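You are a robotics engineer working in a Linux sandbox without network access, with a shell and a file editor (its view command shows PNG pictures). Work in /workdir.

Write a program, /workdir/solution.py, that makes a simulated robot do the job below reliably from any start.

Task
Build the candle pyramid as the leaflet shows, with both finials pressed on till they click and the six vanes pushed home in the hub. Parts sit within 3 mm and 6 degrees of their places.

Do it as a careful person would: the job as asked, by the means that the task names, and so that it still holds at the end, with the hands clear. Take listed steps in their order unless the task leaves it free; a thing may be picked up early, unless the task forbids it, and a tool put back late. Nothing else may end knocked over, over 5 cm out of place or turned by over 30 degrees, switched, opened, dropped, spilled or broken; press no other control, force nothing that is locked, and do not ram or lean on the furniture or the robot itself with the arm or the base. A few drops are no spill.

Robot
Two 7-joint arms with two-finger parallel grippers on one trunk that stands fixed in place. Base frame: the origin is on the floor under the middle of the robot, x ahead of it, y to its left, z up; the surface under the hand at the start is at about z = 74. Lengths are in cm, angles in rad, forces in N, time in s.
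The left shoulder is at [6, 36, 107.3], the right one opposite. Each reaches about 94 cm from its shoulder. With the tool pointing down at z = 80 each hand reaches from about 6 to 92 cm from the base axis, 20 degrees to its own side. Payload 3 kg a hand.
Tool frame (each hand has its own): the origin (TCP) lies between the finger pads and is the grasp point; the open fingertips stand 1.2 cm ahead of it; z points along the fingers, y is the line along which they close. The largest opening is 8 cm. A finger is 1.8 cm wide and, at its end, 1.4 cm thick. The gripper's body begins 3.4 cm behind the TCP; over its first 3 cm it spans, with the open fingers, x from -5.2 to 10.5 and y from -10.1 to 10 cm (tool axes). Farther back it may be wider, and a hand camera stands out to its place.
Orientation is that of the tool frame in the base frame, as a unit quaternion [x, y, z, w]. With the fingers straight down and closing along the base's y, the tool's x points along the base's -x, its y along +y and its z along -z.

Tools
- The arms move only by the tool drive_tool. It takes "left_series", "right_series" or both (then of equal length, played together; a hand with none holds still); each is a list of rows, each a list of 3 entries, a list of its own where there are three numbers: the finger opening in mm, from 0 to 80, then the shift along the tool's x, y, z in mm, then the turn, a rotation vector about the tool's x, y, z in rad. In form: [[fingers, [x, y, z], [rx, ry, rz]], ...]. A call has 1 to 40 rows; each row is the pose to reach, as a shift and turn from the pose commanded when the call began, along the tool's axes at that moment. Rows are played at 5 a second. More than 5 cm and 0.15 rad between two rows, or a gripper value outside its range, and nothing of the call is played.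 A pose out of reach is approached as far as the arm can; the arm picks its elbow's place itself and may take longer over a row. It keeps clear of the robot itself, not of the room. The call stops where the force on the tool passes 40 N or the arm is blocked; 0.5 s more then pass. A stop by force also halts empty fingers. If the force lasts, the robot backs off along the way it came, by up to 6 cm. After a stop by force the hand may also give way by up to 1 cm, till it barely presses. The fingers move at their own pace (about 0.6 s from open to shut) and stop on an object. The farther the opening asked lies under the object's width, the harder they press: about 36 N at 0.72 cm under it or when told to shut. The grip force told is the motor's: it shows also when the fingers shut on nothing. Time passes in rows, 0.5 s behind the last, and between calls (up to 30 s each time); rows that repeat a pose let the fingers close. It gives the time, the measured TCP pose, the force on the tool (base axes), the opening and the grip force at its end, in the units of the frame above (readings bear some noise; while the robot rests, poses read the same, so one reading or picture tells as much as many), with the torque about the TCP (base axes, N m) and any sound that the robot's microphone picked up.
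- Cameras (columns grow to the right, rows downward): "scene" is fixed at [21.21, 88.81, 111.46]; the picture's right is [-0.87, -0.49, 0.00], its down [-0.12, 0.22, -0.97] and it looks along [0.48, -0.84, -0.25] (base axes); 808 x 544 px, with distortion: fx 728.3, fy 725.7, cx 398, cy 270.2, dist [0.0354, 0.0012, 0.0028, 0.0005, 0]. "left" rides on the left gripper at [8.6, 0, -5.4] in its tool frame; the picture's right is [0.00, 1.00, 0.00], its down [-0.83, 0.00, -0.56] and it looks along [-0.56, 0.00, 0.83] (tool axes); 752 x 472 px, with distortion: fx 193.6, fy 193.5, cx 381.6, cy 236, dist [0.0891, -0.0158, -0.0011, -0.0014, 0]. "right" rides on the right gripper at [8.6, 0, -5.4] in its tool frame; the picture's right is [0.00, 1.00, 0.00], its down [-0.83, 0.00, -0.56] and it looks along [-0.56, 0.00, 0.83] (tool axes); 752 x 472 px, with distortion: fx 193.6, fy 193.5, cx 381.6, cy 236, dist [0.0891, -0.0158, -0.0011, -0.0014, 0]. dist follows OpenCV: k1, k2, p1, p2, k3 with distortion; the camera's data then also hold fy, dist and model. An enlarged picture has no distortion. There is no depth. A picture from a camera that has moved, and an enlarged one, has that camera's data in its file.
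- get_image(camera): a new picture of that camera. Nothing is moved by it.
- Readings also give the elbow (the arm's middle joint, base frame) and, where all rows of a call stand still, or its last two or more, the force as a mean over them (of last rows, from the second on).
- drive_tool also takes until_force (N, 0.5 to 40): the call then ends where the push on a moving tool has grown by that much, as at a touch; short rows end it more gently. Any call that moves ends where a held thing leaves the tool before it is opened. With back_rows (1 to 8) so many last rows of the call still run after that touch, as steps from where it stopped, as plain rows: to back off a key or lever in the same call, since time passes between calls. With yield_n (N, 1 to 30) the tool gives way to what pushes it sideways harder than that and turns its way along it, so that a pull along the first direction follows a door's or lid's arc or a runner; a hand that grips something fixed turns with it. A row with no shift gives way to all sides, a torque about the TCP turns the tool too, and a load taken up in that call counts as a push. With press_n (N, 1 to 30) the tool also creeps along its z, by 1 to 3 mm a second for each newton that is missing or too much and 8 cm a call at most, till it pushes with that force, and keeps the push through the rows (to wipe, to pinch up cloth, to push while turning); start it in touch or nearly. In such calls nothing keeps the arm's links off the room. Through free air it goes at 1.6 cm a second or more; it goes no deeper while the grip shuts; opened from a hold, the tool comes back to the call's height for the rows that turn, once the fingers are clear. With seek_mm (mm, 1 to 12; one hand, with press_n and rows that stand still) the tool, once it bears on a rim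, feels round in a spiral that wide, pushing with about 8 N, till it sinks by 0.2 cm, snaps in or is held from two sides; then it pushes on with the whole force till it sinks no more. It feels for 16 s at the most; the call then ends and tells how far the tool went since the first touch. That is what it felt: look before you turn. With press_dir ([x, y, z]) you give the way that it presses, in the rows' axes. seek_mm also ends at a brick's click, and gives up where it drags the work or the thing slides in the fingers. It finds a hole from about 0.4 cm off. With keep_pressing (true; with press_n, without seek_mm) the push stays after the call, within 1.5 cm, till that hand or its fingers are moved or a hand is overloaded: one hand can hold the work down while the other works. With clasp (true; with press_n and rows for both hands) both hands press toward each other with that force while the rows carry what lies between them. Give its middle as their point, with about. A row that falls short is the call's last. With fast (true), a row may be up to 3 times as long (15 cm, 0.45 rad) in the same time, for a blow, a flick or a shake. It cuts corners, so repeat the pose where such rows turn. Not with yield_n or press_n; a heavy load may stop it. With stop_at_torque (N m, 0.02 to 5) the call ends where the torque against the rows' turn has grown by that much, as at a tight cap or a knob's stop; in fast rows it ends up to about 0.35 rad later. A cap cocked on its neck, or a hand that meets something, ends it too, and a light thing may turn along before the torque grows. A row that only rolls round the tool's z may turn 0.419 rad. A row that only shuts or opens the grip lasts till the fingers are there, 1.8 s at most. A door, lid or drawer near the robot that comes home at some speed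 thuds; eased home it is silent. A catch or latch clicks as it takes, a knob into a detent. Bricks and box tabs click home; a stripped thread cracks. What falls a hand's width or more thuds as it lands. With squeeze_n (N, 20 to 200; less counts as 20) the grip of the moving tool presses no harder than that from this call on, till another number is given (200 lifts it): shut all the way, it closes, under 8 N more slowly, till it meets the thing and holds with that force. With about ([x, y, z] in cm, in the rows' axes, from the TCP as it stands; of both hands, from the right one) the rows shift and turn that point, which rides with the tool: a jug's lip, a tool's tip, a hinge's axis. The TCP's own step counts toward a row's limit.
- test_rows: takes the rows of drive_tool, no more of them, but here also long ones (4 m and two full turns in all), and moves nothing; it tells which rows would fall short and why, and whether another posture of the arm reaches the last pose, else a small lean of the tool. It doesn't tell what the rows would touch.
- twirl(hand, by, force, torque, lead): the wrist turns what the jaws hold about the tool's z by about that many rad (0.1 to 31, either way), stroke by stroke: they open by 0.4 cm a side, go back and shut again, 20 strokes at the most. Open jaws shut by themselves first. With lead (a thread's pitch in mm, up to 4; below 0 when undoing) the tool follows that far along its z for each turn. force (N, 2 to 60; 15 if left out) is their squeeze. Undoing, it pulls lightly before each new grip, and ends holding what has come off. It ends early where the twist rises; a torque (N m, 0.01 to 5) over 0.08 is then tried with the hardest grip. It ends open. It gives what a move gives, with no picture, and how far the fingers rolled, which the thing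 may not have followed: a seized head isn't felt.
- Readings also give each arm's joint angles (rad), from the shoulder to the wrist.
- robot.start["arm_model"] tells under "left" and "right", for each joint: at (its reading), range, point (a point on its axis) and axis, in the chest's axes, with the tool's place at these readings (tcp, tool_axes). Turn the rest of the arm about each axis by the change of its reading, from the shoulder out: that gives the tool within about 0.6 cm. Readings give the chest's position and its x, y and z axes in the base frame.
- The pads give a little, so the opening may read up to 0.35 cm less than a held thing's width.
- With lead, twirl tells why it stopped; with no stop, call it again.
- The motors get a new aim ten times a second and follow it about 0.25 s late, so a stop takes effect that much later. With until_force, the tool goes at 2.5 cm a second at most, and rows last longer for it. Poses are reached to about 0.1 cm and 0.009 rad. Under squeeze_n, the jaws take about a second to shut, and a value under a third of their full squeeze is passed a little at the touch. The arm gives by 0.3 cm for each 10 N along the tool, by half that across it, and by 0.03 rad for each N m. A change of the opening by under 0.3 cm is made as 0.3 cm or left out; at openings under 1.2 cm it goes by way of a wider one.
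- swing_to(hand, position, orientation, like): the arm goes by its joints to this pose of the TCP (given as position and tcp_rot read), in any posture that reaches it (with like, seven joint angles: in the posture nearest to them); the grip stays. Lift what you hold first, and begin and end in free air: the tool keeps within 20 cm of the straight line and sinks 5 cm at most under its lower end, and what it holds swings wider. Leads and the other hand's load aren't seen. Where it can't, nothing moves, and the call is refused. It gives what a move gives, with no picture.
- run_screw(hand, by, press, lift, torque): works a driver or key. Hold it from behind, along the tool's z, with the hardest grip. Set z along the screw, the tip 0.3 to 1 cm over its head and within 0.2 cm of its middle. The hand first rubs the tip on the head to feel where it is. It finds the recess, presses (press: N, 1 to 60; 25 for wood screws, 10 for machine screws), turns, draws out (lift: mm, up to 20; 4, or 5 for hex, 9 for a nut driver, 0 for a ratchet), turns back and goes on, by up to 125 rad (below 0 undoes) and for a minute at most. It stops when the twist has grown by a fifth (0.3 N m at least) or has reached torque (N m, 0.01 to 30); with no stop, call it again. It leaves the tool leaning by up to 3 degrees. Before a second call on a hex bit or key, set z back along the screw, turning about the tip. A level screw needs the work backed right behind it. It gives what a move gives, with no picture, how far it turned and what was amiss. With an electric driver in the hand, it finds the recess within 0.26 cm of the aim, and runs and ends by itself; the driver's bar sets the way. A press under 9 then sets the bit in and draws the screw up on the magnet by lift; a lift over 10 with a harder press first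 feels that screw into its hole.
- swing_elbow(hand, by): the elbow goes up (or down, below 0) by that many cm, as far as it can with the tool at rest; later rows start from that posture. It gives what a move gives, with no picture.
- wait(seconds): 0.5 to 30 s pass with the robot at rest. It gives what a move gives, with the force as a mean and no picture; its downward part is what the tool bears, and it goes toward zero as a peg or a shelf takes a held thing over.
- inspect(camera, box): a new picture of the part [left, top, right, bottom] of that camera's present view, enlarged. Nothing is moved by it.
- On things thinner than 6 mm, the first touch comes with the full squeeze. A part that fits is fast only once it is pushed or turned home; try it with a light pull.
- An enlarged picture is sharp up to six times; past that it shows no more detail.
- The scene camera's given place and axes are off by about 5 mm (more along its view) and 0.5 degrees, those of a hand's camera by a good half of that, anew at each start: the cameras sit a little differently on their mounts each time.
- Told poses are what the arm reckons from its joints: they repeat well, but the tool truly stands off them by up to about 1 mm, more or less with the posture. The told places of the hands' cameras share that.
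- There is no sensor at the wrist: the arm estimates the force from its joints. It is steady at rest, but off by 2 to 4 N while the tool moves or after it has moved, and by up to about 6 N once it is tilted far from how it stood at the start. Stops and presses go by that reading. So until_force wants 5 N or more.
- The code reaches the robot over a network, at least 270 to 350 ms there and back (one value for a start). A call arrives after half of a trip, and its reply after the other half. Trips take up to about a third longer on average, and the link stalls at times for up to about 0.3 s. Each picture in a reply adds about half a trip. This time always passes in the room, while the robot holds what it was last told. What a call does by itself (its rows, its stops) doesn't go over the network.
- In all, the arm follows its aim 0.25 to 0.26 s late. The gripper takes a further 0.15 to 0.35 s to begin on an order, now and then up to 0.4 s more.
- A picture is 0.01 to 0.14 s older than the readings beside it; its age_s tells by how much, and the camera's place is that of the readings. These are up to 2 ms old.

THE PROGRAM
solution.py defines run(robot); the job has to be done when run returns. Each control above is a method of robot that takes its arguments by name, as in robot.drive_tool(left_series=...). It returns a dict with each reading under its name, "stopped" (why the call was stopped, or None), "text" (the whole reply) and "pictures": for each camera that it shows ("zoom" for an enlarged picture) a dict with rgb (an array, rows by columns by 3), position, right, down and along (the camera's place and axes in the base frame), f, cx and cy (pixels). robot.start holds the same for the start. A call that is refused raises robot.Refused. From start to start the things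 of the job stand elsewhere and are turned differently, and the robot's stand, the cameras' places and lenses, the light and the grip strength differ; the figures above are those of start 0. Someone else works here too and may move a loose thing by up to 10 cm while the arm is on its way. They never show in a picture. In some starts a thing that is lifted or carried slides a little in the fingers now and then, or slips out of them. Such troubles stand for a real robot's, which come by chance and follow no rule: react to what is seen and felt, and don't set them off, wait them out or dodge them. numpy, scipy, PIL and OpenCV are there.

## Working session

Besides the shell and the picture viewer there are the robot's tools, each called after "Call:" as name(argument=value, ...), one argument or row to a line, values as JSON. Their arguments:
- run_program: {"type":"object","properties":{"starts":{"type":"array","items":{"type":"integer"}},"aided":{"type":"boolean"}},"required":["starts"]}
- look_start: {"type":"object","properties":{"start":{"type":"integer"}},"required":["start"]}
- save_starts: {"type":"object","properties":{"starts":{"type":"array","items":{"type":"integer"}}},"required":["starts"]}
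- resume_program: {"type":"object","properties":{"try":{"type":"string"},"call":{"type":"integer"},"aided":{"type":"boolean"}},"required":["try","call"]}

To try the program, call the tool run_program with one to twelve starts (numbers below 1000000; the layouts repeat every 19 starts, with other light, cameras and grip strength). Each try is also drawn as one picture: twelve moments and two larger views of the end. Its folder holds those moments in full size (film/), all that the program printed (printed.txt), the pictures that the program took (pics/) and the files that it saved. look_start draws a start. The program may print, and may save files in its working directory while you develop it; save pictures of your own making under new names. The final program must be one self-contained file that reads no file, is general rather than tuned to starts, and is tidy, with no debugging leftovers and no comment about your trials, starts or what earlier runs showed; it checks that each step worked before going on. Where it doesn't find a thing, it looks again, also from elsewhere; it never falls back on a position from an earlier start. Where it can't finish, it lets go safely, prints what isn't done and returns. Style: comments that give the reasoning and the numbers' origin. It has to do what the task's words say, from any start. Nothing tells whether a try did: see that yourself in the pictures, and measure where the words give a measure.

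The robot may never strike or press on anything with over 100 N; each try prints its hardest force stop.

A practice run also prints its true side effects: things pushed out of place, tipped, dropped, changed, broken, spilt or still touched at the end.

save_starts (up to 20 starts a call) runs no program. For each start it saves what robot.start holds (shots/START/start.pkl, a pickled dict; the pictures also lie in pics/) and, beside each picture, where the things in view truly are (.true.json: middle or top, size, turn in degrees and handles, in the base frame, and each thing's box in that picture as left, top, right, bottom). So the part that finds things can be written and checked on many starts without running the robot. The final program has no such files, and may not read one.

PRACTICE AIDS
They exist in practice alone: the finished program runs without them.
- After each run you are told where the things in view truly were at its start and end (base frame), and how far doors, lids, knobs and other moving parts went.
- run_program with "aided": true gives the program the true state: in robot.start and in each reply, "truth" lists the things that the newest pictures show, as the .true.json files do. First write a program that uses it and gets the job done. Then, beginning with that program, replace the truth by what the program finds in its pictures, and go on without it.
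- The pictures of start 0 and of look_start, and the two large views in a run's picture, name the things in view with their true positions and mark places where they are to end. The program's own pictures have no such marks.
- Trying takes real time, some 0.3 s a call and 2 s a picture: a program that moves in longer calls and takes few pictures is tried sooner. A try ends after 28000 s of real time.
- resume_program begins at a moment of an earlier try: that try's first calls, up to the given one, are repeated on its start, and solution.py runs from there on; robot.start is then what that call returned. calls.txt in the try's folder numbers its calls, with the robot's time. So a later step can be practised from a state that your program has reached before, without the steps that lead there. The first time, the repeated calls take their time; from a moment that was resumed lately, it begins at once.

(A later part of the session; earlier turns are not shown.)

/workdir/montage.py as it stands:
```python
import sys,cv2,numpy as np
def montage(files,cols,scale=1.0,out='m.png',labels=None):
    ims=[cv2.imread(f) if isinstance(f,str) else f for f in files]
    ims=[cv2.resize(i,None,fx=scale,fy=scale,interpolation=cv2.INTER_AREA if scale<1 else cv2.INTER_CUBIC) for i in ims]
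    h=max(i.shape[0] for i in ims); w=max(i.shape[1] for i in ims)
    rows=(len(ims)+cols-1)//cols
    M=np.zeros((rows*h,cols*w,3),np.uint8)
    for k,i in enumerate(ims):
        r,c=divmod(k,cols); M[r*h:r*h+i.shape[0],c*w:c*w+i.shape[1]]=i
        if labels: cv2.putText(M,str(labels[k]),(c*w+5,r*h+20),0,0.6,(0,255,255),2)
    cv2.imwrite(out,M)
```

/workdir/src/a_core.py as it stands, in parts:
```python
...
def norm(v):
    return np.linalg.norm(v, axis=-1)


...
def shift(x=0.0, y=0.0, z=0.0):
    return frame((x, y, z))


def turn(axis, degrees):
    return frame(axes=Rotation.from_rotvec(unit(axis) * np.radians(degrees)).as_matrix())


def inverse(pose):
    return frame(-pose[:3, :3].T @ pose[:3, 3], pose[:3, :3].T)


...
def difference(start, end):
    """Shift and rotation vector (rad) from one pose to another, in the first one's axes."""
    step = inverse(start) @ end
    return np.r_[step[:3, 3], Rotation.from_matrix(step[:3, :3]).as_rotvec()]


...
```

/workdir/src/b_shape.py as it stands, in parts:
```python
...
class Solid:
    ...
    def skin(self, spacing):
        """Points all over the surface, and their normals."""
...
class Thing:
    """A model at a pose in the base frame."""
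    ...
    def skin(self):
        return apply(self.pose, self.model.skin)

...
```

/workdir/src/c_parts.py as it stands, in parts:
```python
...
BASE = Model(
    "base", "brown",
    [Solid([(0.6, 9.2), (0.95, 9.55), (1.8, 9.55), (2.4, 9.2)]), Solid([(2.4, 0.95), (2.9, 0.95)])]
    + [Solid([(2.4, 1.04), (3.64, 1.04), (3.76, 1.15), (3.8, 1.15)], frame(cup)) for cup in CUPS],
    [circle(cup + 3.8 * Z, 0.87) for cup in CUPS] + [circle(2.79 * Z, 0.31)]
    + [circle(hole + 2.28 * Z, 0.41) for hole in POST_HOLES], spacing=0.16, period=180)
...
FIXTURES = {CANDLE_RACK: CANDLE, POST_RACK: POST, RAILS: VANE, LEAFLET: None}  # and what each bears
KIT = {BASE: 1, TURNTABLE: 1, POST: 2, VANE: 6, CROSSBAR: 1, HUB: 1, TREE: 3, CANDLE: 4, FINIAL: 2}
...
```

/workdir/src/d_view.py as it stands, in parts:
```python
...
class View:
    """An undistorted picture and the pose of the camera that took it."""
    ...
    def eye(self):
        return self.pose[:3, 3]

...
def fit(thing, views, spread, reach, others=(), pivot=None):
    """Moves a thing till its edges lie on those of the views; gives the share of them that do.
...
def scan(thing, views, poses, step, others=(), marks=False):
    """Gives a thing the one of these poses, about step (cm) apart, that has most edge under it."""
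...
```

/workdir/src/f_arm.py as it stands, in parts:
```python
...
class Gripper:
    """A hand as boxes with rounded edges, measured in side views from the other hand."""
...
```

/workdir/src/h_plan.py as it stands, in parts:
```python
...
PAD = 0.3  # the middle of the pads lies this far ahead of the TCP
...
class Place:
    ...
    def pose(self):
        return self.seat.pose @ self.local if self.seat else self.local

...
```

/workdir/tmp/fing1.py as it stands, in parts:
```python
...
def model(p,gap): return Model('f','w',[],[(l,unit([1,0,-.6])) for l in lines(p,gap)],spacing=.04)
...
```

View /workdir/tmp/m.png

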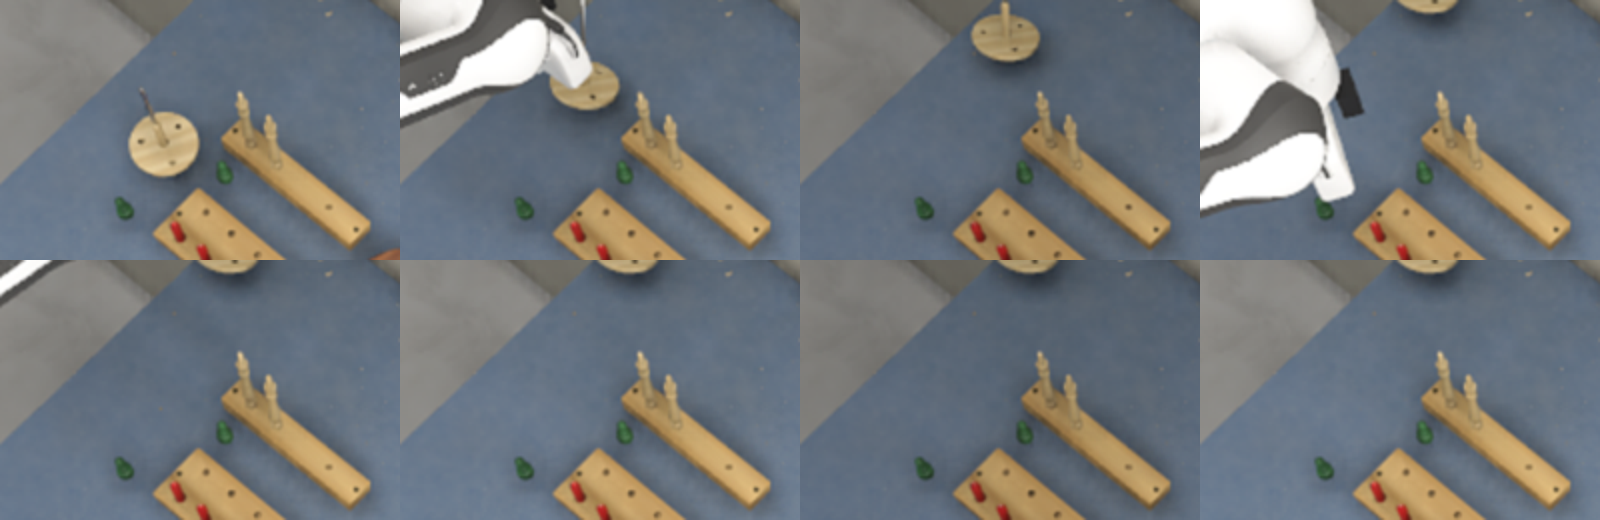

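```bash
cd /workdir; export OMP_NUM_THREADS=1; cat tmp/svall.sh; ls -d runs/*/ | tr '\n' ' '; python3 - <<'E'
import pickle,glob,numpy as np
for f in sorted(glob.glob('runs/*/log.pkl')):
    L=pickle.load(open(f,'rb')); out=[]; t=0
    for n,k,r in L:
        t=r.get('time',t)
        for x in r.get('truth') or []:
            if 'turntable' in str(x.get('name')): out.append((t,x.get('middle')))
    if out: print(f, out[0], out[-1])
E
```

```text
export OMP_NUM_THREADS=1; cd /workdir
python3 tmp/sv.py 0 1 2 3 4 5 6 7 8 > tmp/o1.txt 2>&1 & python3 tmp/sv.py 9 10 12 13 14 15 16 17 18 > tmp/o2.txt 2>&1; wait; cat tmp/o1.txt tmp/o2.txt | cut -c1-330
runs/002_start4/ runs/003_start0/ runs/004_start8/ runs/005_start3/ runs/006_start4/ runs/007_start13/ runs/007_start15/ runs/007_start16/ runs/007_start3/ runs/007_start6/ runs/007_start8/ runs/008_start0/ runs/008_start1/ runs/008_start10/ runs/008_start12/ runs/008_start14/ runs/008_start17/ runs/008_start18/ runs/008_start2/ runs/008_start4/ runs/008_start5/ runs/008_start7/ runs/008_start9/ runs/009_start3/ runs/010_start3/ runs/011_start3/ runs/012_start3/ runs/013_start3/ runs/014_start3/ runs/015_start3/ runs/016_start3/ runs/017_start3/ runs/018_start3/ runs/019_start1/ runs/019_start3/ runs/007_start13/log.pkl (1.8, None) (112.0, None)
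runs/007_start15/log.pkl (1.4, None) (116.0, None)
runs/007_start16/log.pkl (1.8, None) (115.8, None)
runs/007_start3/log.pkl (1.8, None) (112.9, None)
runs/007_start6/log.pkl (1.9, None) (117.2, None)
runs/007_start8/log.pkl (1.6, None) (116.3, None)
runs/008_start0/log.pkl (1.3, None) (43.4, None)
runs/008_start1/log.pkl (1.8, None) (44.3, None)
runs/008_start10/log.pkl (1.5, None) (42.9, None)
runs/008_start12/log.pkl (1.5, None) (43.6, None)
runs/008_start14/log.pkl (1.6, None) (43.1, None)
runs/008_start17/log.pkl (1.5, None) (42.5, None)
runs/008_start18/log.pkl (1.9, None) (43.1, None)
runs/008_start2/log.pkl (1.9, None) (46.1, None)
runs/008_start4/log.pkl (1.9, None) (44.4, None)
runs/008_start5/log.pkl (1.8, None) (45.1, None)
runs/008_start7/log.pkl (1.8, None) (45.0, None)
runs/008_start9/log.pkl (1.9, None) (44.4, None)
runs/009_start3/log.pkl (2.0, None) (96.0, None)
```

```bash
cd /workdir; export OMP_NUM_THREADS=1; python3 - <<'E'
import pickle,glob,numpy as np
first=True
for f in sorted(glob.glob('runs/*/log.pkl')):
    L=pickle.load(open(f,'rb')); out=[]; t=0
    for n,k,r in L:
        t=r.get('time',t)
        for x in r.get('truth') or []:
            if 'turntable' in str(x.get('name')):
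                if first: print(x); first=False
                out.append((t,[v for k,v in x.items() if 'cm' in k or 'pos' in k or 'top' in k or 'mid' in k][:1]))
    if out: print(f[5:16], out[0], out[len(out)//2], out[-1])
E
```

```text
{'name': 'pyramid turntable', 'centre': [77.6, 14.6, 82.3], 'size': [10.0, 10.0, 16.7], 'yaw': -169.0, 'tilt': 0, 'foot_top_z': [74.0, 90.7]}
007_start13 (1.8, [[74.0, 90.7]]) (57.0, [[74.0, 90.7]]) (112.0, [[74.0, 90.7]])
007_start15 (1.4, [[74.9, 92.2]]) (58.5, [[74.9, 92.2]]) (116.0, [[74.9, 92.2]])
007_start16 (1.8, [[72.1, 91.9]]) (59.1, [[72.1, 91.9]]) (115.8, [[72.1, 91.9]])
007_start3/ (1.8, [[74.0, 90.7]]) (57.5, [[74.0, 90.7]]) (112.9, [[74.0, 90.7]])
007_start6/ (1.9, [[71.5, 92.4]]) (60.4, [[71.5, 92.4]]) (117.2, [[71.5, 92.4]])
007_start8/ (1.6, [[74.0, 90.7]]) (59.2, [[74.0, 90.7]]) (116.3, [[74.0, 90.7]])
008_start0/ (1.3, [[74.0, 90.7]]) (23.0, [[74.0, 90.7]]) (43.4, [[74.0, 90.7]])
008_start1/ (1.8, [[74.0, 90.7]]) (23.6, [[74.0, 90.7]]) (44.3, [[74.0, 90.7]])
008_start10 (1.5, [[71.5, 92.4]]) (22.4, [[71.5, 92.4]]) (42.9, [[71.5, 92.4]])
008_start12 (1.5, [[74.0, 90.7]]) (23.1, [[74.0, 90.7]]) (43.6, [[74.0, 90.7]])
008_start14 (1.6, [[74.0, 90.7]]) (22.9, [[74.0, 90.7]]) (43.1, [[74.0, 90.7]])
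008_start17 (1.5, [[71.9, 91.6]]) (22.3, [[71.8, 91.7]]) (42.5, [[71.8, 91.7]])
008_start18 (1.9, [[71.6, 92.0]]) (22.8, [[71.6, 92.0]]) (43.1, [[71.6, 92.0]])
008_start2/ (1.9, [[71.7, 92.1]]) (24.6, [[71.7, 92.1]]) (46.1, [[71.7, 92.1]])
008_start4/ (1.9, [[74.0, 90.7]]) (23.5, [[74.0, 90.7]]) (44.4, [[74.0, 90.7]])
008_start5/ (1.8, [[74.0, 90.7]]) (23.8, [[74.0, 90.7]]) (45.1, [[74.0, 90.7]])
008_start7/ (1.8, [[74.0, 90.7]]) (23.7, [[74.0, 90.7]]) (45.0, [[74.0, 90.7]])
008_start9/ (1.9, [[74.0, 90.7]]) (24.1, [[74.0, 90.7]]) (44.4, [[74.0, 90.7]])
009_start3/ (2.0, [[74.0, 90.7]]) (49.6, [[74.0, 90.7]]) (96.0, [[74.0, 90.7]])
```

```bash
cd /workdir; export OMP_NUM_THREADS=1; python3 - <<'E'
import pickle,glob,numpy as np
for f in sorted(glob.glob('runs/*/log.pkl')):
    L=pickle.load(open(f,'rb')); out={}; t=0
    for n,k,r in L:
        t=r.get('time',t)
        for x in r.get('truth') or []:
            if 'turntable' in x['name']: out.setdefault('tt',[]).append((t,x['centre'],x['yaw'],x['tilt']))
            if 'tree' in x['name'] and x['tilt']>20: out.setdefault('tree',[]).append((t,x['centre'],x['tilt']))
    o=out['tt']; print(f[5:16], o[0], o[-1]); 
    if 'tree' in out: print('     tree',out['tree'][0],out['tree'][-1])
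E
```

```text
Traceback (most recent call last):
  File "<stdin>", line 9, in <module>
KeyError: 'tt'
```

```bash
cd /workdir; export OMP_NUM_THREADS=1; python3 - <<'E'
import pickle,glob,numpy as np
for f in sorted(glob.glob('runs/00[789]*/log.pkl')):
    L=pickle.load(open(f,'rb')); out={}; t=0
    for n,k,r in L:
        t=r.get('time',t)
        for x in r.get('truth') or []:
            if 'turntable' in x['name']: out.setdefault('tt',[]).append((t,x['centre'],x['yaw'],x['tilt']))
            if 'tree' in x['name'] and x['tilt']>20: out.setdefault('tree',[]).append((t,x['centre'],x['tilt']))
    o=out['tt']; print(f[5:16], o[0], o[-1]); 
    if 'tree' in out: print('     tree',out['tree'][0],out['tree'][-1])
E
```

```text
007_start13 (1.8, [77.6, 14.6, 82.3], -169.0, 0) (112.0, [77.6, 14.6, 82.3], -169.0, 0)
007_start15 (1.4, [71.5, 23.8, 83.5], 167.0, 3) (116.0, [71.5, 23.8, 83.5], 167.0, 3)
007_start16 (1.8, [74.7, 20.5, 82.0], 86.0, 27) (115.8, [74.7, 20.5, 82.0], 86.0, 27)
007_start3/ (1.8, [73.4, 8.0, 82.3], 54.0, 0) (112.9, [73.4, 8.0, 82.3], 54.0, 0)
007_start6/ (1.9, [80.1, 21.3, 81.9], 145.0, 24) (117.2, [80.1, 21.3, 81.9], 145.0, 24)
007_start8/ (1.6, [85.2, 15.0, 82.3], -19.0, 0) (116.3, [85.2, 15.0, 82.3], -19.0, 0)
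008_start0/ (1.3, [75.3, 44.9, 82.3], -111.0, 0) (43.4, [75.3, 44.9, 82.3], -111.0, 0)
     tree (1.3, [61.3, 8.9, 75.0], 103) (43.4, [61.3, 8.9, 75.0], 103)
008_start1/ (1.8, [75.3, 49.6, 82.3], -24.0, 0) (44.3, [75.3, 49.6, 82.3], -24.0, 0)
008_start10 (1.5, [80.1, 25.7, 81.9], 141.0, 24) (42.9, [80.1, 25.7, 81.9], 141.0, 24)
     tree (1.5, [68.3, 33.8, 75.0], 103) (42.9, [68.3, 33.8, 75.0], 103)
008_start12 (1.5, [49.0, 21.2, 82.3], 2.0, 0) (43.6, [49.0, 21.2, 82.3], 2.0, 0)
     tree (1.5, [57.8, 41.2, 75.0], 103) (43.6, [57.8, 41.2, 75.0], 103)
008_start14 (1.6, [87.6, 36.7, 82.3], 113.0, 0) (43.1, [87.6, 36.7, 82.3], 113.0, 0)
008_start17 (1.5, [50.0, 47.8, 81.8], 175.0, 20) (42.5, [48.5, 48.5, 81.8], 176.0, 20)
008_start18 (1.9, [63.6, 26.8, 81.8], 79.0, 22) (43.1, [63.6, 26.8, 81.8], 79.0, 22)
008_start2/ (1.9, [61.7, 20.4, 81.9], -110.0, 23) (46.1, [61.7, 20.4, 81.9], -110.0, 23)
008_start4/ (1.9, [93.0, 26.5, 82.3], -30.0, 0) (44.4, [93.0, 26.5, 82.3], -30.0, 0)
008_start5/ (1.8, [55.7, 49.0, 82.3], 110.0, 0) (45.1, [55.7, 49.0, 82.3], 110.0, 0)
     tree (1.8, [52.1, 13.3, 75.0], 103) (45.1, [52.1, 13.3, 75.0], 103)
008_start7/ (1.8, [90.3, -1.3, 82.3], 77.0, 0) (45.0, [90.3, -1.3, 82.3], 77.0, 0)
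008_start9/ (1.9, [85.2, 26.6, 82.3], 10.0, 0) (44.4, [85.2, 26.6, 82.3], 10.0, 0)
009_start3/ (2.0, [73.4, 8.0, 82.3], 54.0, 0) (96.0, [73.4, 8.0, 82.3], 54.0, 0)
```

```bash
cd /workdir; cat src/e_survey.py
```

```text
# ---------------------------------------------------------------- finding things in wide pictures

# Colours as (log red/green, log blue/green), less those of the table in the same camera, which
# takes the cast of light and camera away. Each runs along a line from glare to shade.
COLOURS = {
    "table": [(-0.05, 0.06), (0.04, -0.05)],
    "white": [(0.11, -0.14), (0.14, -0.21)],
    "pale": [(0.18, -0.31), (0.33, -0.57)],
    "brown": [(0.37, -0.29), (0.6, -0.58)],
    "green": [(-0.17, -0.32), (-0.42, -0.55)],
    "red": [(0.85, -0.45), (1.45, -0.33)],
}
MUTE = len(COLOURS)  # a pixel that has no vote


def chroma(view):
    logs = np.log(cv2.GaussianBlur(view.rgb.astype(np.float32), (0, 0), 0.6) + 6)
    return logs[..., [0, 2]] - logs[..., [1]]


def table_chroma(views):
    """The table's colour: it fills most of the plane in front of the robot, and is the bluest."""
    plane = np.array(list(itertools.product(range(38, 90), range(-50, 50), [TABLE])), float)
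    samples = []
    for view in views:
        index, seen = view.cells(view.project(plane)[0])
        samples.append(chroma(view)[index][seen])
    samples = np.vstack(samples)
    return np.median(samples[samples[:, 1] > np.percentile(samples[:, 1], 40)], 0)


def classify(view, table):
    """For each pixel, the number of the nearest colour."""
    tint, distances = chroma(view) - np.float32(table), []
    for start, end in np.float32(list(COLOURS.values())):
        share = ((tint - start) @ (end - start) / norm(end - start) ** 2).clip(0, 1)
        distances.append(norm(tint - start - share[..., None] * (end - start)))
    return np.where(view.blind, MUTE, np.argmin(distances, 0)).astype(np.uint8)


def silhouette(view, points, size):
    """The pixels covered by balls of this radius (cm) about the points."""
    mask = np.zeros((view.height, view.width), np.uint8)
    pixels, depth = view.project(points)
    radii = size * view.f / depth + 1
    shown = (depth > 1) & (abs(pixels - view.centre).max(1) < view.width)
    for (u, v), radius in zip(np.round(pixels[shown]).astype(int).tolist(), radii[shown]):
        cv2.circle(mask, (u, v), round(radius), 1, -1)
    return mask > 0


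class Votes:
    """Tells for each cell of the space over the table what share of the views show a colour there."""

    CELL = 0.5
    CORNER = np.array([20, -70, TABLE + 0.15])
    SHAPE = (192, 280, 32)

    def __init__(self, views):
        self.views, self.pixels = views, []
        cells = (np.indices(self.SHAPE).reshape(3, -1).T * self.CELL + self.CORNER).astype(np.float32)
        for view in views:
            view.known = np.zeros_like(view.blind)
            (row, column), seen = view.cells(view.project(cells)[0])
            self.pixels.append(np.where(seen, row * view.width + column, -1).astype(np.int32))
        self.over_table = np.ones(self.SHAPE[:2] + (1,), bool)
        top = self.share("table")[..., 0] > 0.5
        xs, ys = (np.flatnonzero(n > 0.2 * n.max()) for n in (top.sum(1), top.sum(0)))
        self.table = np.array([(xs[0], ys[0]), (xs[-1], ys[-1])]) * self.CELL + self.CORNER[:2]
        self.over_table[:] = False
        self.over_table[xs[0]:xs[-1] + 1, ys[0]:ys[-1] + 1] = True

    def share(self, colour):
        """A cell needs three views to be placed in depth: two count for less, and one is no vote."""
        number = list(COLOURS).index(colour)
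        ayes, votes = np.zeros((2, len(self.pixels[0])), np.uint8)
        for view, pixels in zip(self.views, self.pixels):
            shown = np.where(view.known & (view.colours == number), MUTE, view.colours)
            shown = np.append(shown, MUTE).astype(np.uint8)[pixels]
            ayes += shown == number
            votes += shown != MUTE
        ayes, votes = ayes.reshape(self.SHAPE), votes.reshape(self.SHAPE)
        return np.where(self.over_table & (votes > 1), ayes / np.float32(3).clip(votes), np.nan)

    def showing(self, thing):
        """The five nearest of the views that take a thing in."""
        views = [view for view in self.views if view.cells(view.project(thing.middle)[0])[1]]
        return sorted(views, key=lambda view: norm(view.eye - thing.middle))[:5]

    def claim(self, thing):
        """Marks the pixels that a known thing accounts for: they speak for no other."""
        for view in self.views:
            own = view.colours == list(COLOURS).index(thing.model.colour)
            if thing.model is LEAFLET:  # its print has all the colours of the parts
                own = view.colours != list(COLOURS).index("table")
            view.known |= own & silhouette(view, thing.skin, 2.2 * thing.model.spacing)

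    def guesses(self, share, model, rest, near):
        """Likely poses of a resting model, best first: its colour inside it and not round it."""
        inside, outside = (apply(rest, p) - self.CORNER * Z for p in template(model, rest))
        centre = inside[norm(inside - np.median(inside, 0)).argmin()]
        layer = int(np.clip(round(centre[2] / self.CELL), 0, self.SHAPE[2] - 1))
        spots = np.argwhere(ndimage.binary_dilation(share[..., layer] > 0.55, iterations=round(min(model.radius, 6))))
        if near is not None:
            spots = spots[norm(spots * self.CELL + self.CORNER[:2] - near[:2]) < model.radius]
        if not len(spots):
            return []
        spots, found = spots[thinned(spots, 1 + int(model.radius / 12))], []
        upright = abs(rest[2, 2]) > 0.999
        step = min(np.degrees(0.7 / norm((inside - centre)[:, :2]).max()), 20)
        turns = np.arange(0, model.period if upright else 360, step)
        if model is LEAFLET:
            turns = np.arange(-20, 20, step)  # it faces the robot
        for yaw in [0] if upright and model.round else turns:
            pose = turn(Z, yaw) @ frame(-centre * (1, 1, 0))
            score = self.mean(share, spots, apply(pose, inside), 0)
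            best = np.flatnonzero(score > 0.5)
            score = score[best] - self.mean(share, spots[best], apply(pose, outside), 1)
            order = np.argsort(-score)[:(score > 0.25).sum()]
            for i in order[thinned(spots[best[order]], 4)][:25] if len(order) else ():
                place = spots[best[i]] * self.CELL + self.CORNER[:2]
                found.append((score[i], shift(*place) @ pose @ rest))
        poses = [pose for _, pose in sorted(found, key=lambda guess: -guess[0])]
        return [p for p in poses if (np.diff([self.table[0], apply(p, model.middle)[:2], self.table[1]], axis=0) > 0).all()]

    def mean(self, share, spots, points, doubt):
        """The mean share at the points about each spot; where under half vote, doubt fills in."""
        cells = np.round(points / self.CELL).astype(int)
        x, y = ((spots[:, [i]] + cells[:, i]).clip(0, self.SHAPE[i] - 1) for i in (0, 1))
        votes = share[x, y, cells[:, 2].clip(0, self.SHAPE[2] - 1)]
        known = (~np.isnan(votes)).sum(1)
        lacking = (0.5 * len(points) - known).clip(0)
        return (np.nansum(votes, 1) + doubt * lacking) / (known + lacking)


def template(model, rest):
    """Points just inside a resting model's own colour, and points 0.8 cm beside it."""
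    skin, normals = model.skin, model.normals
    height, rise = apply(rest, skin)[:, 2] - TABLE, normals @ rest[2, :3]
    low = height < Votes.CELL * Votes.SHAPE[2]
    if model is TURNTABLE:
        low &= skin[:, 2] < 3  # the spindle is seen against the disc, so it tells nothing
    if model is LEAFLET:
        low &= (height < 1.5) & (skin[:, 0] < -8)  # only its foot is seen against the table
    inside = (skin - 0.2 * normals)[low & ((rise > -0.5) | (model is LEAFLET))]
    beside = unit(normals - rise[:, None] * rest[2, :3])
    outside = (skin + 0.8 * beside)[low & (abs(rise) < 0.6)]
    outside = outside[~model.holds(outside, 0.5)]
    return [points[::len(points) // 90 + 1] for points in (inside, outside)]


def agreement(thing, views):
    """The share of a thing's surface that has its colour; nil if known things account for that."""
    model, right, new = thing.model, [], 0
    points = apply(thing.pose, model.skin - 0.1 * model.normals)
    normals = model.normals @ thing.pose[:3, :3].T
    for view in views:
        index, seen = view.cells(view.project(points)[0])
        seen &= (normals * unit(view.eye - points)).sum(1) > 0.3
        same = view.colours[index] == list(COLOURS).index(model.colour)
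        right += list(same[seen & (same | ~view.known[index])])  # others may stand in front of it
        new += (seen & same & ~view.known[index]).sum()
    return np.mean(right) if new > (0.04 if model in FIXTURES else 0.2) * len(right) else 0.0


def looseness(thing):
    """How far the pose of a loose thing may differ from the rest that it was taken to have."""
    if abs(thing.pose[2, 2]) < 0.9995 or thing.model in (TURNTABLE, VANE):
        return 1, 1, 0.5, 8, 8, 10
    return 1, 1, 0.5 if thing.model in (CANDLE, POST) else 0.03, 0.5, 0.5, 10


def alike(model, a, b):
    """Whether two poses of a model are within reach of the same fit."""
    axis = 2 if model.round else 0
    turned = angle(a[:3, axis], b[:3, axis])
    if not model.round and model.period == 180:
        turned = min(turned, 180 - turned)
    return turned < 25 and norm(apply(a, model.middle) - apply(b, model.middle)) < 1 + model.radius / 6


def overlap(a, b):
    """Whether much of one thing lies in another (a candle in its rack has a fifth in it)."""
    if norm(a.middle - b.middle) > a.model.radius + b.model.radius:
        return False
    return b.model.holds(apply(inverse(b.pose), a.skin)).mean() > (0.06 if a.model is b.model else 0.35)


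def merit(thing, votes, things, itself=None):
    """Fits a guess, and tells how well edges and colour bear it out: over 0.7 is beyond doubt."""
    model, others = thing.model, [other for other in things if other is not itself]
    views = votes.showing(thing)
    if not views:
        return 0.0
    reach = (2, 5, 0) if model in FIXTURES else (1, 1, 0)
    slide(thing, views, reach, 0.33, others, turn(Z, bearing(thing.pose[:3, 0])))
    if model is TURNTABLE:
        lean(thing, views, 24, apply(thing.pose, 2.4 * Z), others)
    if model.round and model.period:
        spin(thing, views)
    return fit(thing, views, looseness(thing), 0.6, others) * agreement(thing, views) ** 0.5


def squared(thing):
    """The pose of a thing that stands about level, made exactly so: the fit tells height less well."""
    for tilt, floor in RESTS.get(thing.model, [(0, 0)]):
        rest = turn(Z, bearing(thing.pose[:3, 0])) @ resting(thing.model, tilt, floor)
        offset = thing.middle - apply(rest, thing.model.middle)
        if not tilt and angle(thing.pose[:3, 2], Z) < 6 and abs(offset[2]) < 0.65:
            return shift(*offset[:2]) @ rest
    return thing.pose


def find(votes, model, count, things, near=None):
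    """Adds up to count more of a model to things, trying its usual rests first."""
    share, sure, unsure = votes.share(model.colour), [], []
    # A finial is some ten pixels wide: how it lies is left to a closer look.
    usual = [(0, 0)] if model is FINIAL else RESTS.get(model, [(0, 0)])
    fallen = list(itertools.product(dict(usual), LEDGES)) if model in RESTS else []
    for rank, rest in enumerate(usual + fallen):
        if len(sure) == count or rank == len(usual) and len(sure + unsure) >= count:
            break
        tried = []
        for pose in votes.guesses(share, model, resting(model, *rest), near):
            thing = Thing(model, pose)
            if len(sure) == count or len(tried) > 6 + 3 * count:
                break
            if any(alike(model, pose, other) for other in tried) or any(
                    model.holds(apply(inverse(other.pose), thing.middle), 1.2) for other in sure):
                continue
            tried.append(pose)
            score = merit(thing, votes, things)
            note("merit", thing, score)
            thing.sure = score > 0.7 and rank < len(usual) and model is not FINIAL or model in FIXTURES
            if any(overlap(thing, other) for other in things + sure):
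                continue
            if score > 0.7:
                sure.append(thing)
            elif score > (0.3 if model is FINIAL else 0.42) or model in FIXTURES:
                unsure.append((score, thing))
    for _, thing in sorted(unsure, key=lambda pair: -pair[0]):
        if len(sure) < count and not any(overlap(thing, other) for other in sure):
            sure.append(thing)
    for thing in sure:
        thing.pose = squared(thing)
        things.append(thing)
        votes.claim(thing)


def lacking(things, model):
    return KIT.get(model, 1) - sum(thing.model is model for thing in things)


def find_all(votes, things):
    """Looks for whatever is not yet among the things; the easiest to tell come first."""
    for thing in things:
        votes.claim(thing)
    for model in (LEAFLET, BASE, CANDLE, TREE, CROSSBAR, HUB, POST, CANDLE_RACK, POST_RACK, TURNTABLE,
                  VANE, RAILS, FINIAL):
        borne = [thing.middle for thing in things if thing.model is FIXTURES.get(model)]
        if lacking(things, model):
            find(votes, model, lacking(things, model), things, np.median(borne, 0) if borne else None)
    for rack, part in itertools.product(things, things):
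        if FIXTURES.get(rack.model) is part.model and part.model.round and part.pose[2, 2] > 0.999 \
                and rack.model.holds(apply(inverse(rack.pose), part.pose[:3, 3] + 0.2 * Z)):
            part.pose[2, 3] = TABLE + RESTS[part.model][0][1]  # it stands in a hole, not on the table
```

```bash
cd /workdir; cat src/f_arm.py; sed -n 60,160p src/b_shape.py
```

```text
# ---------------------------------------------------------------- the arms' reach and bulk

# Link lengths and joint ranges are those of robot.start["arm_model"]; the left arm counts its
# twisting joints the other way round.
SHOULDER = {hand: np.array([6, 36 * SIDE[hand], 107.3]) for hand in HANDS}
UPPER_ARM, FOREARM, WRIST = np.array([(8.25, 0, 31.6), (-8.25, 0, 38.4), (-8.8, 0, 20.7)])
SIGNS = {"left": np.array([-1, 1, -1, 1, -1, 1, -1]), "right": np.ones(7)}
LOWEST = np.array([-2.86, -1.727, -2.86, 0.105, -2.86, -0.575, -3.647])
HIGHEST = np.array([2.86, 1.727, 2.86, 3.036, 2.86, 3.124, 2.076])


def bend(a):
    c, s, o = np.cos(a), np.sin(a), 0 * a
    return np.stack([c, o, s, o, o + 1, o, -s, o, c], -1).reshape(np.shape(a) + (3, 3))


def twist(a):
    c, s, o = np.cos(a), np.sin(a), 0 * a
    return np.stack([c, -s, o, s, c, o, o, o, o + 1], -1).reshape(np.shape(a) + (3, 3))


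def chain(hand, joints):
    """Elbow, wrist, and the tool's place and axes, for joint angles (rad)."""
    q = np.moveaxis(joints * SIGNS[hand], -1, 0)
    axes = twist(q[0]) @ bend(q[1]) @ twist(q[2])
    elbow = SHOULDER[hand] + axes @ UPPER_ARM
    axes = axes @ bend(q[3])
    wrist = elbow + axes @ FOREARM
    axes = axes @ twist(q[4]) @ bend(q[5])
    return elbow, wrist, wrist + axes @ WRIST, axes @ twist(q[6])


def postures(hand, tool):
    """Joint angles that reach a pose: the last joint is tried in steps, the others follow from it."""
    q7 = np.linspace(LOWEST[6], HIGHEST[6], 240) * SIGNS[hand][6]
    axes6 = tool[:3, :3] @ twist(-q7)
    reach = tool[:3, 3] - SHOULDER[hand] - axes6 @ WRIST
    a, b, found = norm(UPPER_ARM), norm(FOREARM), []
    with np.errstate(invalid="ignore"):  # what is out of reach becomes NaN, and drops out below
        q4 = np.arccos((norm(reach) ** 2 - a * a - b * b) / (2 * a * b)) + np.radians(angle(UPPER_ARM, FOREARM))
        reach4, reach6 = bend(-q4) @ UPPER_ARM + FOREARM, np.einsum("nji,nj->ni", axes6, reach)
        either_way = np.arccos(reach4[:, 2] / np.hypot(reach6[:, 0], reach6[:, 2]))
    for way in (1, -1):
        q6 = (np.arctan2(-reach6[:, 0], reach6[:, 2]) + way * either_way + 1.5) % (2 * np.pi) - 1.5
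        axes5 = axes6 @ bend(-q6)
        reach5 = np.einsum("nji,nj->ni", axes5, reach) / reach4[:, :1]
        q5 = np.arctan2(-reach5[:, 1], reach5[:, 0])
        axes3 = axes5 @ twist(-q5) @ bend(-q4)
        for s in (1, -1):
            q1 = np.arctan2(s * axes3[:, 1, 2], s * axes3[:, 0, 2])
            q3 = np.arctan2(s * axes3[:, 2, 1], -s * axes3[:, 2, 0])
            found.append(np.c_[q1, s * np.arccos(axes3[:, 2, 2].clip(-1, 1)), q3, q4, q5, q6, q7])
    joints = np.vstack(found) * SIGNS[hand]
    return joints[((joints > LOWEST + 0.06) & (joints < HIGHEST - 0.06)).all(1)]


def strain(hand, joints):
    """How awkward postures are: a low or stretched elbow, twisted links, joints near their ends."""
    ends = np.minimum(joints - LOWEST, HIGHEST - joints)
    return (0.12 * (140 - chain(hand, joints)[0][..., 2]) + 0.4 * abs(joints[..., [0, 2, 4]]).sum(-1)
            + 30 * ((0.45 - ends).clip(0) ** 2).sum(-1) + 30 * (0.9 - joints[..., 3]).clip(0) ** 2)


def nearest(hand, tool, joints, within=np.inf):
    """The posture for a pose that is next to the given one, if there is one within so many rad."""
    found = postures(hand, tool)
    apart = norm(found - joints)
    return found[apart.argmin()] if len(found) and apart.min() < within else None


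def segment_distance(points, start, end):
    share = ((points - start) @ (end - start) / max(norm(end - start) ** 2, 1e-9)).clip(0, 1)
    return norm(points - start - share[:, None] * (end - start))


def limbs(hand, joints):
    """Upper arm, forearm and wrist as (start, end, radius)."""
    elbow, wrist, place, axes = chain(hand, joints)
    return [(SHOULDER[hand], elbow, 8), (elbow, wrist, 7), (wrist, place - 20.7 * axes[:, 2], 5.5)]


class Gripper:
    """A hand as boxes with rounded edges, measured in side views from the other hand."""

    # Ranges along the tool's x, y and z, and the radius added all round.
    FINGER = np.array([(-0.9, 0.9, 0, 1.45, -0.55, 1.2, 0), (-1.05, 1.05, 0.8, 2.1, -1.4, -0.55, 0),
                       (-1.05, 1.05, 0.9, 2.65, -3.4, -1.4, 0)])
    BODY = np.array([(-2.1, 2.1, -10.1, 10.1, -6, -3.35, 0), (-5.2, -2, -2, 2, -7.8, -4, 0),
                     (-2.7, 2.7, -9.6, 9.6, -14.5, -6.5, 0.5), (0, 0, 0, 0, -22, -13, 4.6),
                     (3, 7, 0, 0, -9, -7.2, 0.7), (9.2, 9.2, 0, 0, -6.3, -6.3, 2)])
    WANTED = np.r_[[0.12] * 6, 0.3, 0.3, 0.5, 0.7, 0.4, 0.4]  # least room round each box

    def __init__(self, pose, gap):
        finger = self.FINGER + (0, 0, gap / 2, gap / 2, 0, 0, 0)
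        boxes = np.vstack([finger, finger * (1, 1, -1, -1, 1, 1, 1), self.BODY])
        self.pose, self.radii = pose, boxes[:, 6]
        self.centres = (boxes[:, 0:6:2] + boxes[:, 1:6:2]) / 2
        self.halves = abs(boxes[:, 0:6:2] - self.centres)

    def room(self, points):
        """By how much the nearest point is farther off than wanted."""
        local = apply(inverse(self.pose), points)
        local = local[(abs(local - (3, 0, -12)) < (13, 15, 19)).all(1)]
        outside = abs(local[:, None] - self.centres) - self.halves
        distance = norm(outside.clip(0)) + outside.max(-1).clip(None, 0)
        return (distance - self.radii - self.WANTED).min(initial=5)

    def room_along(self, direction):
        """The least coordinate along a direction that the hand takes up, with the room it wants."""
        extent = self.halves @ abs(direction @ self.pose[:3, :3]) + self.radii + self.WANTED
        return (apply(self.pose, self.centres) @ direction - extent).min()

    def hides(self, points, eye):
        """Which points the fingers or the palm hide."""
        points, eye = (apply(inverse(self.pose), p) for p in (points, eye))
        ray = (eye - points + 1e-9)[:, None]
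        a, b = ((self.centres[:8] + s * self.halves[:8] - points[:, None]) / ray for s in (1, -1))
        return (np.minimum(a, b).max(2).clip(0) < np.maximum(a, b).min(2).clip(None, 1)).any(1)

    @property
    def skin(self):
        points = []
        for centre, half, radius in zip(self.centres, self.halves, self.radii):
            grid = np.array(list(itertools.product(
                *(np.linspace(-h, h, int(2.5 * h) + 2) for h in half + radius))))
            grid = grid[np.isclose(abs(grid), half + radius).any(1)]
            core = grid.clip(-half, half)
            points.append(centre + core + radius * unit(grid - core))
        return apply(self.pose, np.vstack(points))


def arm_skin(hand, joints):
    ball = unit([p for p in itertools.product(range(-2, 3), repeat=3) if max(map(abs, p)) == 2])
    return np.vstack([centre + radius * ball for start, end, radius in limbs(hand, joints)
                      for centre in np.linspace(start, end, 9)])


class Obstacles:
    """What an arm has to keep clear of: points on things, the table, and the walls at its edges."""

    SILL = 6.5  # a window sill juts out this far from the wall on the right

    def __init__(self, points, table):
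        self.points = np.vstack([np.zeros((1, 3))] + points)
        self.coarse = self.points[thinned(self.points, 1.5)]
        self.planes = [(Z, TABLE), (-X, -table[1, 0]), (Y, table[0, 1] + self.SILL)]
        self.tree = cKDTree(self.points)

    def hand_room(self, tool, gap):
        gripper = Gripper(tool, gap)
        near = self.points[norm(self.points - apply(tool, -8 * Z)) < 20]
        return min(gripper.room(near), *(gripper.room_along(n) - d for n, d in self.planes))

    def arm_room(self, hand, joints):
        """Like hand_room; an arm wants 1.5 cm, as its elbow wanders a little by itself."""
        room = []
        for start, end, radius in limbs(hand, joints):
            room.append(segment_distance(self.coarse, start, end).min() - radius)
            room += [end @ n - d - radius for n, d in self.planes]
        return min(room) - 1.5

    def load_room(self, skin):
        return min(self.tree.query(skin[::len(skin) // 250 + 1], distance_upper_bound=6)[0].min(),
                   *((skin @ n).min() - d for n, d in self.planes))

    def posture(self, hand, tool, also=()):
        """(cost, joints) of the easiest free posture for a pose; it has to lead on to these others."""
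        found = postures(hand, tool)
        if len(found):
            found = found[np.argsort(strain(hand, found))]
            found = found[thinned(found, 0.25)][:8]
        best = np.inf, None
        for joints in found:
            cost = strain(hand, joints)
            if cost > best[0]:
                break
            onward = [nearest(hand, pose, joints, 0.9) for pose in also]
            if all(q is not None for q in onward):
                room = self.arm_room(hand, joints)
                cost = max(strain(hand, q) for q in onward + [joints]) + max(4 - room, 0)
                if room > 0 and cost < best[0]:
                    best = cost, joints
        return best
        back = inverse(self.place)
        points, ray = apply(back, points), apply(back, eye) - apply(back, points)
        ray[ray == 0] = 1e-9
        a, b = (self.low - points) / ray, (self.high - points) / ray
        enter, leave = np.minimum(a, b).max(1).clip(0), np.maximum(a, b).min(1).clip(None, 1)
        hidden = enter < leave
        steps = np.linspace(enter[hidden], leave[hidden], 40, axis=1)[..., None]
        hidden[hidden] = self.holds(points[hidden, None] + steps * ray[hidden, None], -0.03).any(1)
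        return hidden


def slab(outline, bottom, top, y=0.0):
    """A flat piece that lies along x."""
    return Solid(outline, frame((0, y, (bottom + top) / 2), np.c_[Y, Z, X]), top - bottom)


def block(length, width, height, x=0.0):
    return slab([(x - length / 2, width / 2), (x + length / 2, width / 2)], 0, height)


def circle(centre, radius):
    """The rim of a hole that opens upward, as (corners, normal)."""
    around = np.linspace(0, 2 * np.pi, 25)[:, None]
    return centre + radius * (np.cos(around) * X + np.sin(around) * Y), Z


class Model:
    """Solids and marks (lines on their faces) of one kind of thing."""

    def __init__(self, name, colour, solids, marks=(), spacing=0.1, period=0):
        self.name, self.colour, self.solids, self.marks = name, colour, solids, marks
        self.spacing = spacing
        self.period = period  # it looks the same again after this turn about z; 0: after any
        self.round = not any(solid.thickness for solid in solids)
        edges = [solid.edges() for solid in solids]
        edges += [[line[:-1], line[1:]] + [np.tile(normal, (len(line) - 1, 1))] * 2
                  for line, normal in marks]
        start, end, left, right = (np.vstack(column) for column in zip(*edges))
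        mark = np.arange(len(start)) >= sum(len(e[0]) for e in edges[:len(solids)])
        counts = np.ceil(norm(end - start) / spacing).astype(int)
        edge = np.repeat(np.arange(len(start)), counts)
        share = np.concatenate([(np.arange(n) + 0.5) / n for n in counts if n])
        self.points = start[edge] + share[:, None] * (end - start)[edge]
        self.tangents, self.mark = unit(end - start)[edge], mark[edge]
        self.left, self.right = left[edge], right[edge]
        # Faces that meet at over 45 degrees differ enough in shade to show a line between them.
        self.crease = (self.left * self.right).sum(1) < 0.7
        if solids:
            skin, normals = (np.vstack(c) for c in zip(*(s.skin(2 * spacing) for s in solids)))
            keep = thinned(skin, 3 * spacing)
            self.skin, self.normals = skin[keep], normals[keep]
            self.middle = (skin.min(0) + skin.max(0)) / 2
            self.radius = norm(skin - self.middle).max()

    def holds(self, points, margin=0.0):
        return np.any([s.holds(apply(inverse(s.place), points), margin) for s in self.solids], 0)

    def lines(self, eye):
        """Indices of the edge points that can show from the eye: outline, creases and marks."""
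        sight = unit(eye - self.points)
        left, right = (self.left * sight).sum(1), (self.right * sight).sum(1)
        return np.flatnonzero((left * right < 0) | (left > 0) & self.crease | (left > 0.2) & self.mark)


class Thing:
    """A model at a pose in the base frame."""

    def __init__(self, model, pose):
        self.model, self.pose = model, pose
        self.seat = None  # the thing it has been fitted to
        self.sure = True  # False while only wide pictures speak for it, and not beyond doubt
        self.clicked = False

    @property
    def middle(self):
        return apply(self.pose, self.model.middle)

    @property
    def skin(self):
        return apply(self.pose, self.model.skin)

    def hides(self, points, eye):
        ray = unit(points - eye)
        offset = self.middle - eye
        hidden = norm(np.cross(ray, offset)) < self.model.radius
        if hidden.any():
            back = inverse(self.pose)
            local = apply(back, points[hidden])
            hidden[hidden] = np.any([s.hides(local, apply(back, eye)) for s in self.model.solids], 0)
        return hidden


def united(thing, riders):
    """A thing and those fitted to it, as one."""
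    model, back = thing.model, inverse(thing.pose)
    if riders:
        solids = [Solid(s.outline, back @ rider.pose @ s.place, s.thickness)
                  for rider in riders for s in rider.model.solids]
        model = Model(model.name, model.colour, model.solids + solids, model.marks, model.spacing, 360)
    return Thing(model, thing.pose)
```

```bash
cd /workdir; sed -n '280,$p' runs/019_start3/dev.txt | grep -v -E " (gauge|seat) " | cut -c1-200 | sed -n 1,26p
```

```text
752 SETBACK the right arm was stopped on its way (stopped (right hand): the force on the tool passed its limit at 93 N (the readings are from after the stop); the commanded pose is now the measured on
794 look #175 crossbar 0.47 [-0.09  0.45  0.  ] [-0.1  0.1  0.4]
804 look #176 post 0.31 [-0.05  0.11  0.03] [0.1 0.  0.3]
804 survey [('post', 1), ('crossbar', 1)]
813 load #177 finial 0.97 [-0.11  0.   -0.38] [ 0.2  4.1 -0.1]
820 look #178 finial 0.98 [-0.06 -0.04 -0.  ] [-0.  0.  0.]
820 SETBACK no post is to be seen
894 look #190 post 0.75 [ 0.06 -0.03  0.06] [-0.5 -0.2  0.1]
894 survey [('crossbar', 1)]
894 plan post [ 34.  -24.9  75. ] 8.0 right [ 0.81 -0.   11.41] pitch -45  
915 look #191 post 0.85 [-0.02 -0.06  0.01] [-0.2 -0.1 -0.3]
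917 STOP drive_tool drive<move<close_on<take<carry stopped in row 2 (right hand): the force on the tool passed its limit at 46 [-1.  0. -0.] [-2.  3.  3.]
920 SETBACK the right hand fell short: stopped in row 2 (right hand): the force on the tool passed its limit at 46 N (the readings are from after the stop); the commanded pose is now the measured one
991 look #202 crossbar 0.35 [ 0.89 -0.14  0.08] [ 0.  -0.2  0. ]
991 survey [('crossbar', 1)]
991 plan post [ 34.  -24.9  75. ] 8.1 right [ 0.81 -0.   11.41] pitch -45  
1011 look #203 post 0.84 [ 0.01  0.03 -0.01] [-0.1 -0.  -0.1]
1013 FORCE drive_tool drive<move<close_on<take<carry None [ 1. -1. -0.] [-4.  7. 16.]
1014 STOP drive_tool drive<move<close_on<take<carry stopped in row 2 (right hand): the force on the tool changed by as much as  [-0.  1.  0.] [-1.  4.  5.]
1018 SETBACK the right hand fell short: stopped in row 2 (right hand): the force on the tool changed by as much as was asked; the commanded pose now lies on the row's line, as far along as the tool go
1086 look #214 crossbar 0.43 [ 0.08 -0.09  0.01] [ 0.2 -0.5 -0.3]
1086 survey [('crossbar', 1)]
1086 plan post [ 34.  -24.9  74.9] 8.2 right [ 0.81 -0.   11.41] pitch -45  
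1107 look #215 post 0.86 [-0.03 -0.    0.02] [-0.1 -0.  -0.5]
1109 FORCE drive_tool drive<move<close_on<take<carry None [1. 0. 0.] [-2.  4. 16.]
1110 STOP drive_tool drive<move<close_on<take<carry stopped in row 2 (right hand): the force on the tool changed by as much as  [ 0. -0.  1.] [-1.  2.  5.]
```

View /workdir/runs/019_start3/film.png

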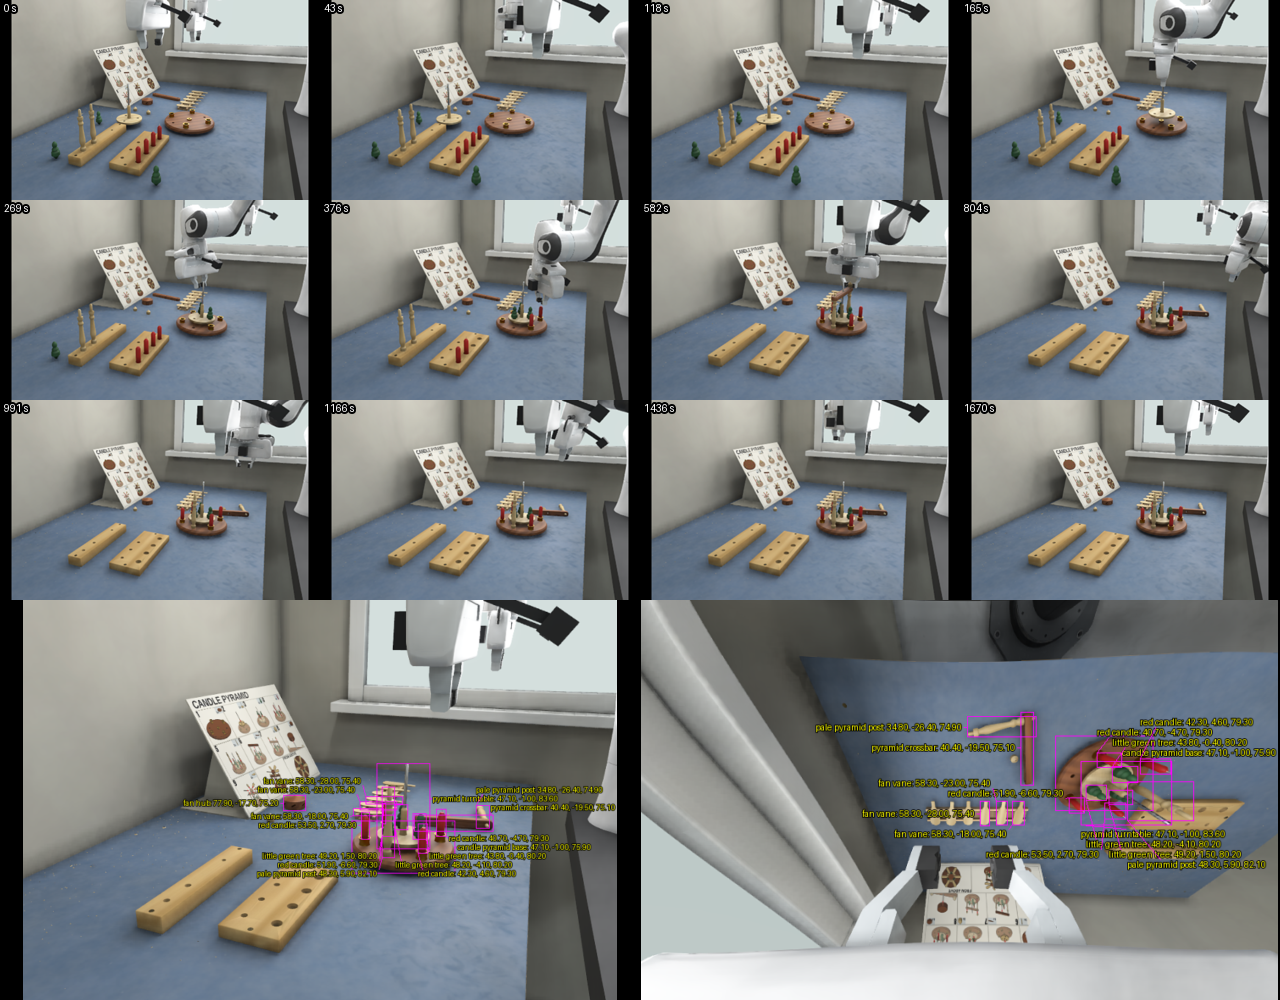

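```bash
cd /workdir; export OMP_NUM_THREADS=1; cat >> dev.py <<'E'
MODELS={m.name:m for m in list(KIT)+list(FIXTURES)}
def things_of(state):
    ts=[Thing(MODELS[n],p) for n,p,s in state['things']]
    for t,(n,p,s) in zip(ts,state['things']): t.seat=None if s is None else ts[s]
    return ts
def case(path):
    d=pickle.load(open(path,'rb')); views=[]
    for v in d['views']:
        w=View(dict(rgb=cv2.imdecode(v['jpg'],1),f=v['f'],cx=v['cx'],cy=v['cy']),v['pose']); w.hands=[Gripper(p,g) for p,g in v['hands']]; views.append(w)
    ts=things_of(d['state']); part=min((t for t in ts if t.model.name==d['part'][0]),key=lambda t:norm(t.pose-d['part'][1]).sum(),default=None)
    return d,views,ts,part
E
cat > tmp/t1.py <<'E'
exec(open('/workdir/dev.py').read())
for f in ['runs/019_start1/o007.pkl','runs/019_start1/o008.pkl']+[p for p in glob.glob('runs/01[89]_start3/o00[789].pkl')]:
    d,views,ts,part=case(f)
    if d['kind']!='load': continue
    pads=d['state']['reckoned']['left']@shift(z=PAD); scr=[t for t in ts if t is not part]
    r=Thing(BASE,part.pose); t0=time.time()
    scan(r,views,[pads@turn(X,a)@turn(Y,b)@turn(Z,c)@inverse(pads)@part.pose for a in range(-12,13,1) for b in range(-12,13,2) for c in (-4,-2,0,2,4)],0.3,scr)
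    s=fit(r,views,(0.3,0.1,0.3,5,6,2),0.4,scr,pads)
    dd=difference(np.eye(4),inverse(pads)@r.pose@inverse(part.pose)@pads)
    print(f,s,dd[:3],np.degrees(dd[3:]),time.time()-t0, 'low',r.skin[:,2].min())
E
python3 tmp/t1.py
```

```text
runs/019_start1/o007.pkl 0.8636363636363636 [0.015 0.022 0.08 ] [-3.412  0.477  1.333] 0.2399461269378662 low 75.78332637368011
runs/019_start1/o008.pkl 0.9002079002079002 [0.016 0.024 0.083] [-3.47   0.401  1.378] 0.2281944751739502 low 75.52635444076076
runs/018_start3/o007.pkl 0.8795698924731182 [ 0.01  -0.033  0.097] [ 4.133 -0.098 -0.742] 0.2375190258026123 low 75.74313573716391
runs/019_start3/o008.pkl 0.8822269807280514 [ 0.009 -0.034  0.093] [ 4.105 -0.159 -0.565] 0.23527240753173828 low 75.70779664214525
```

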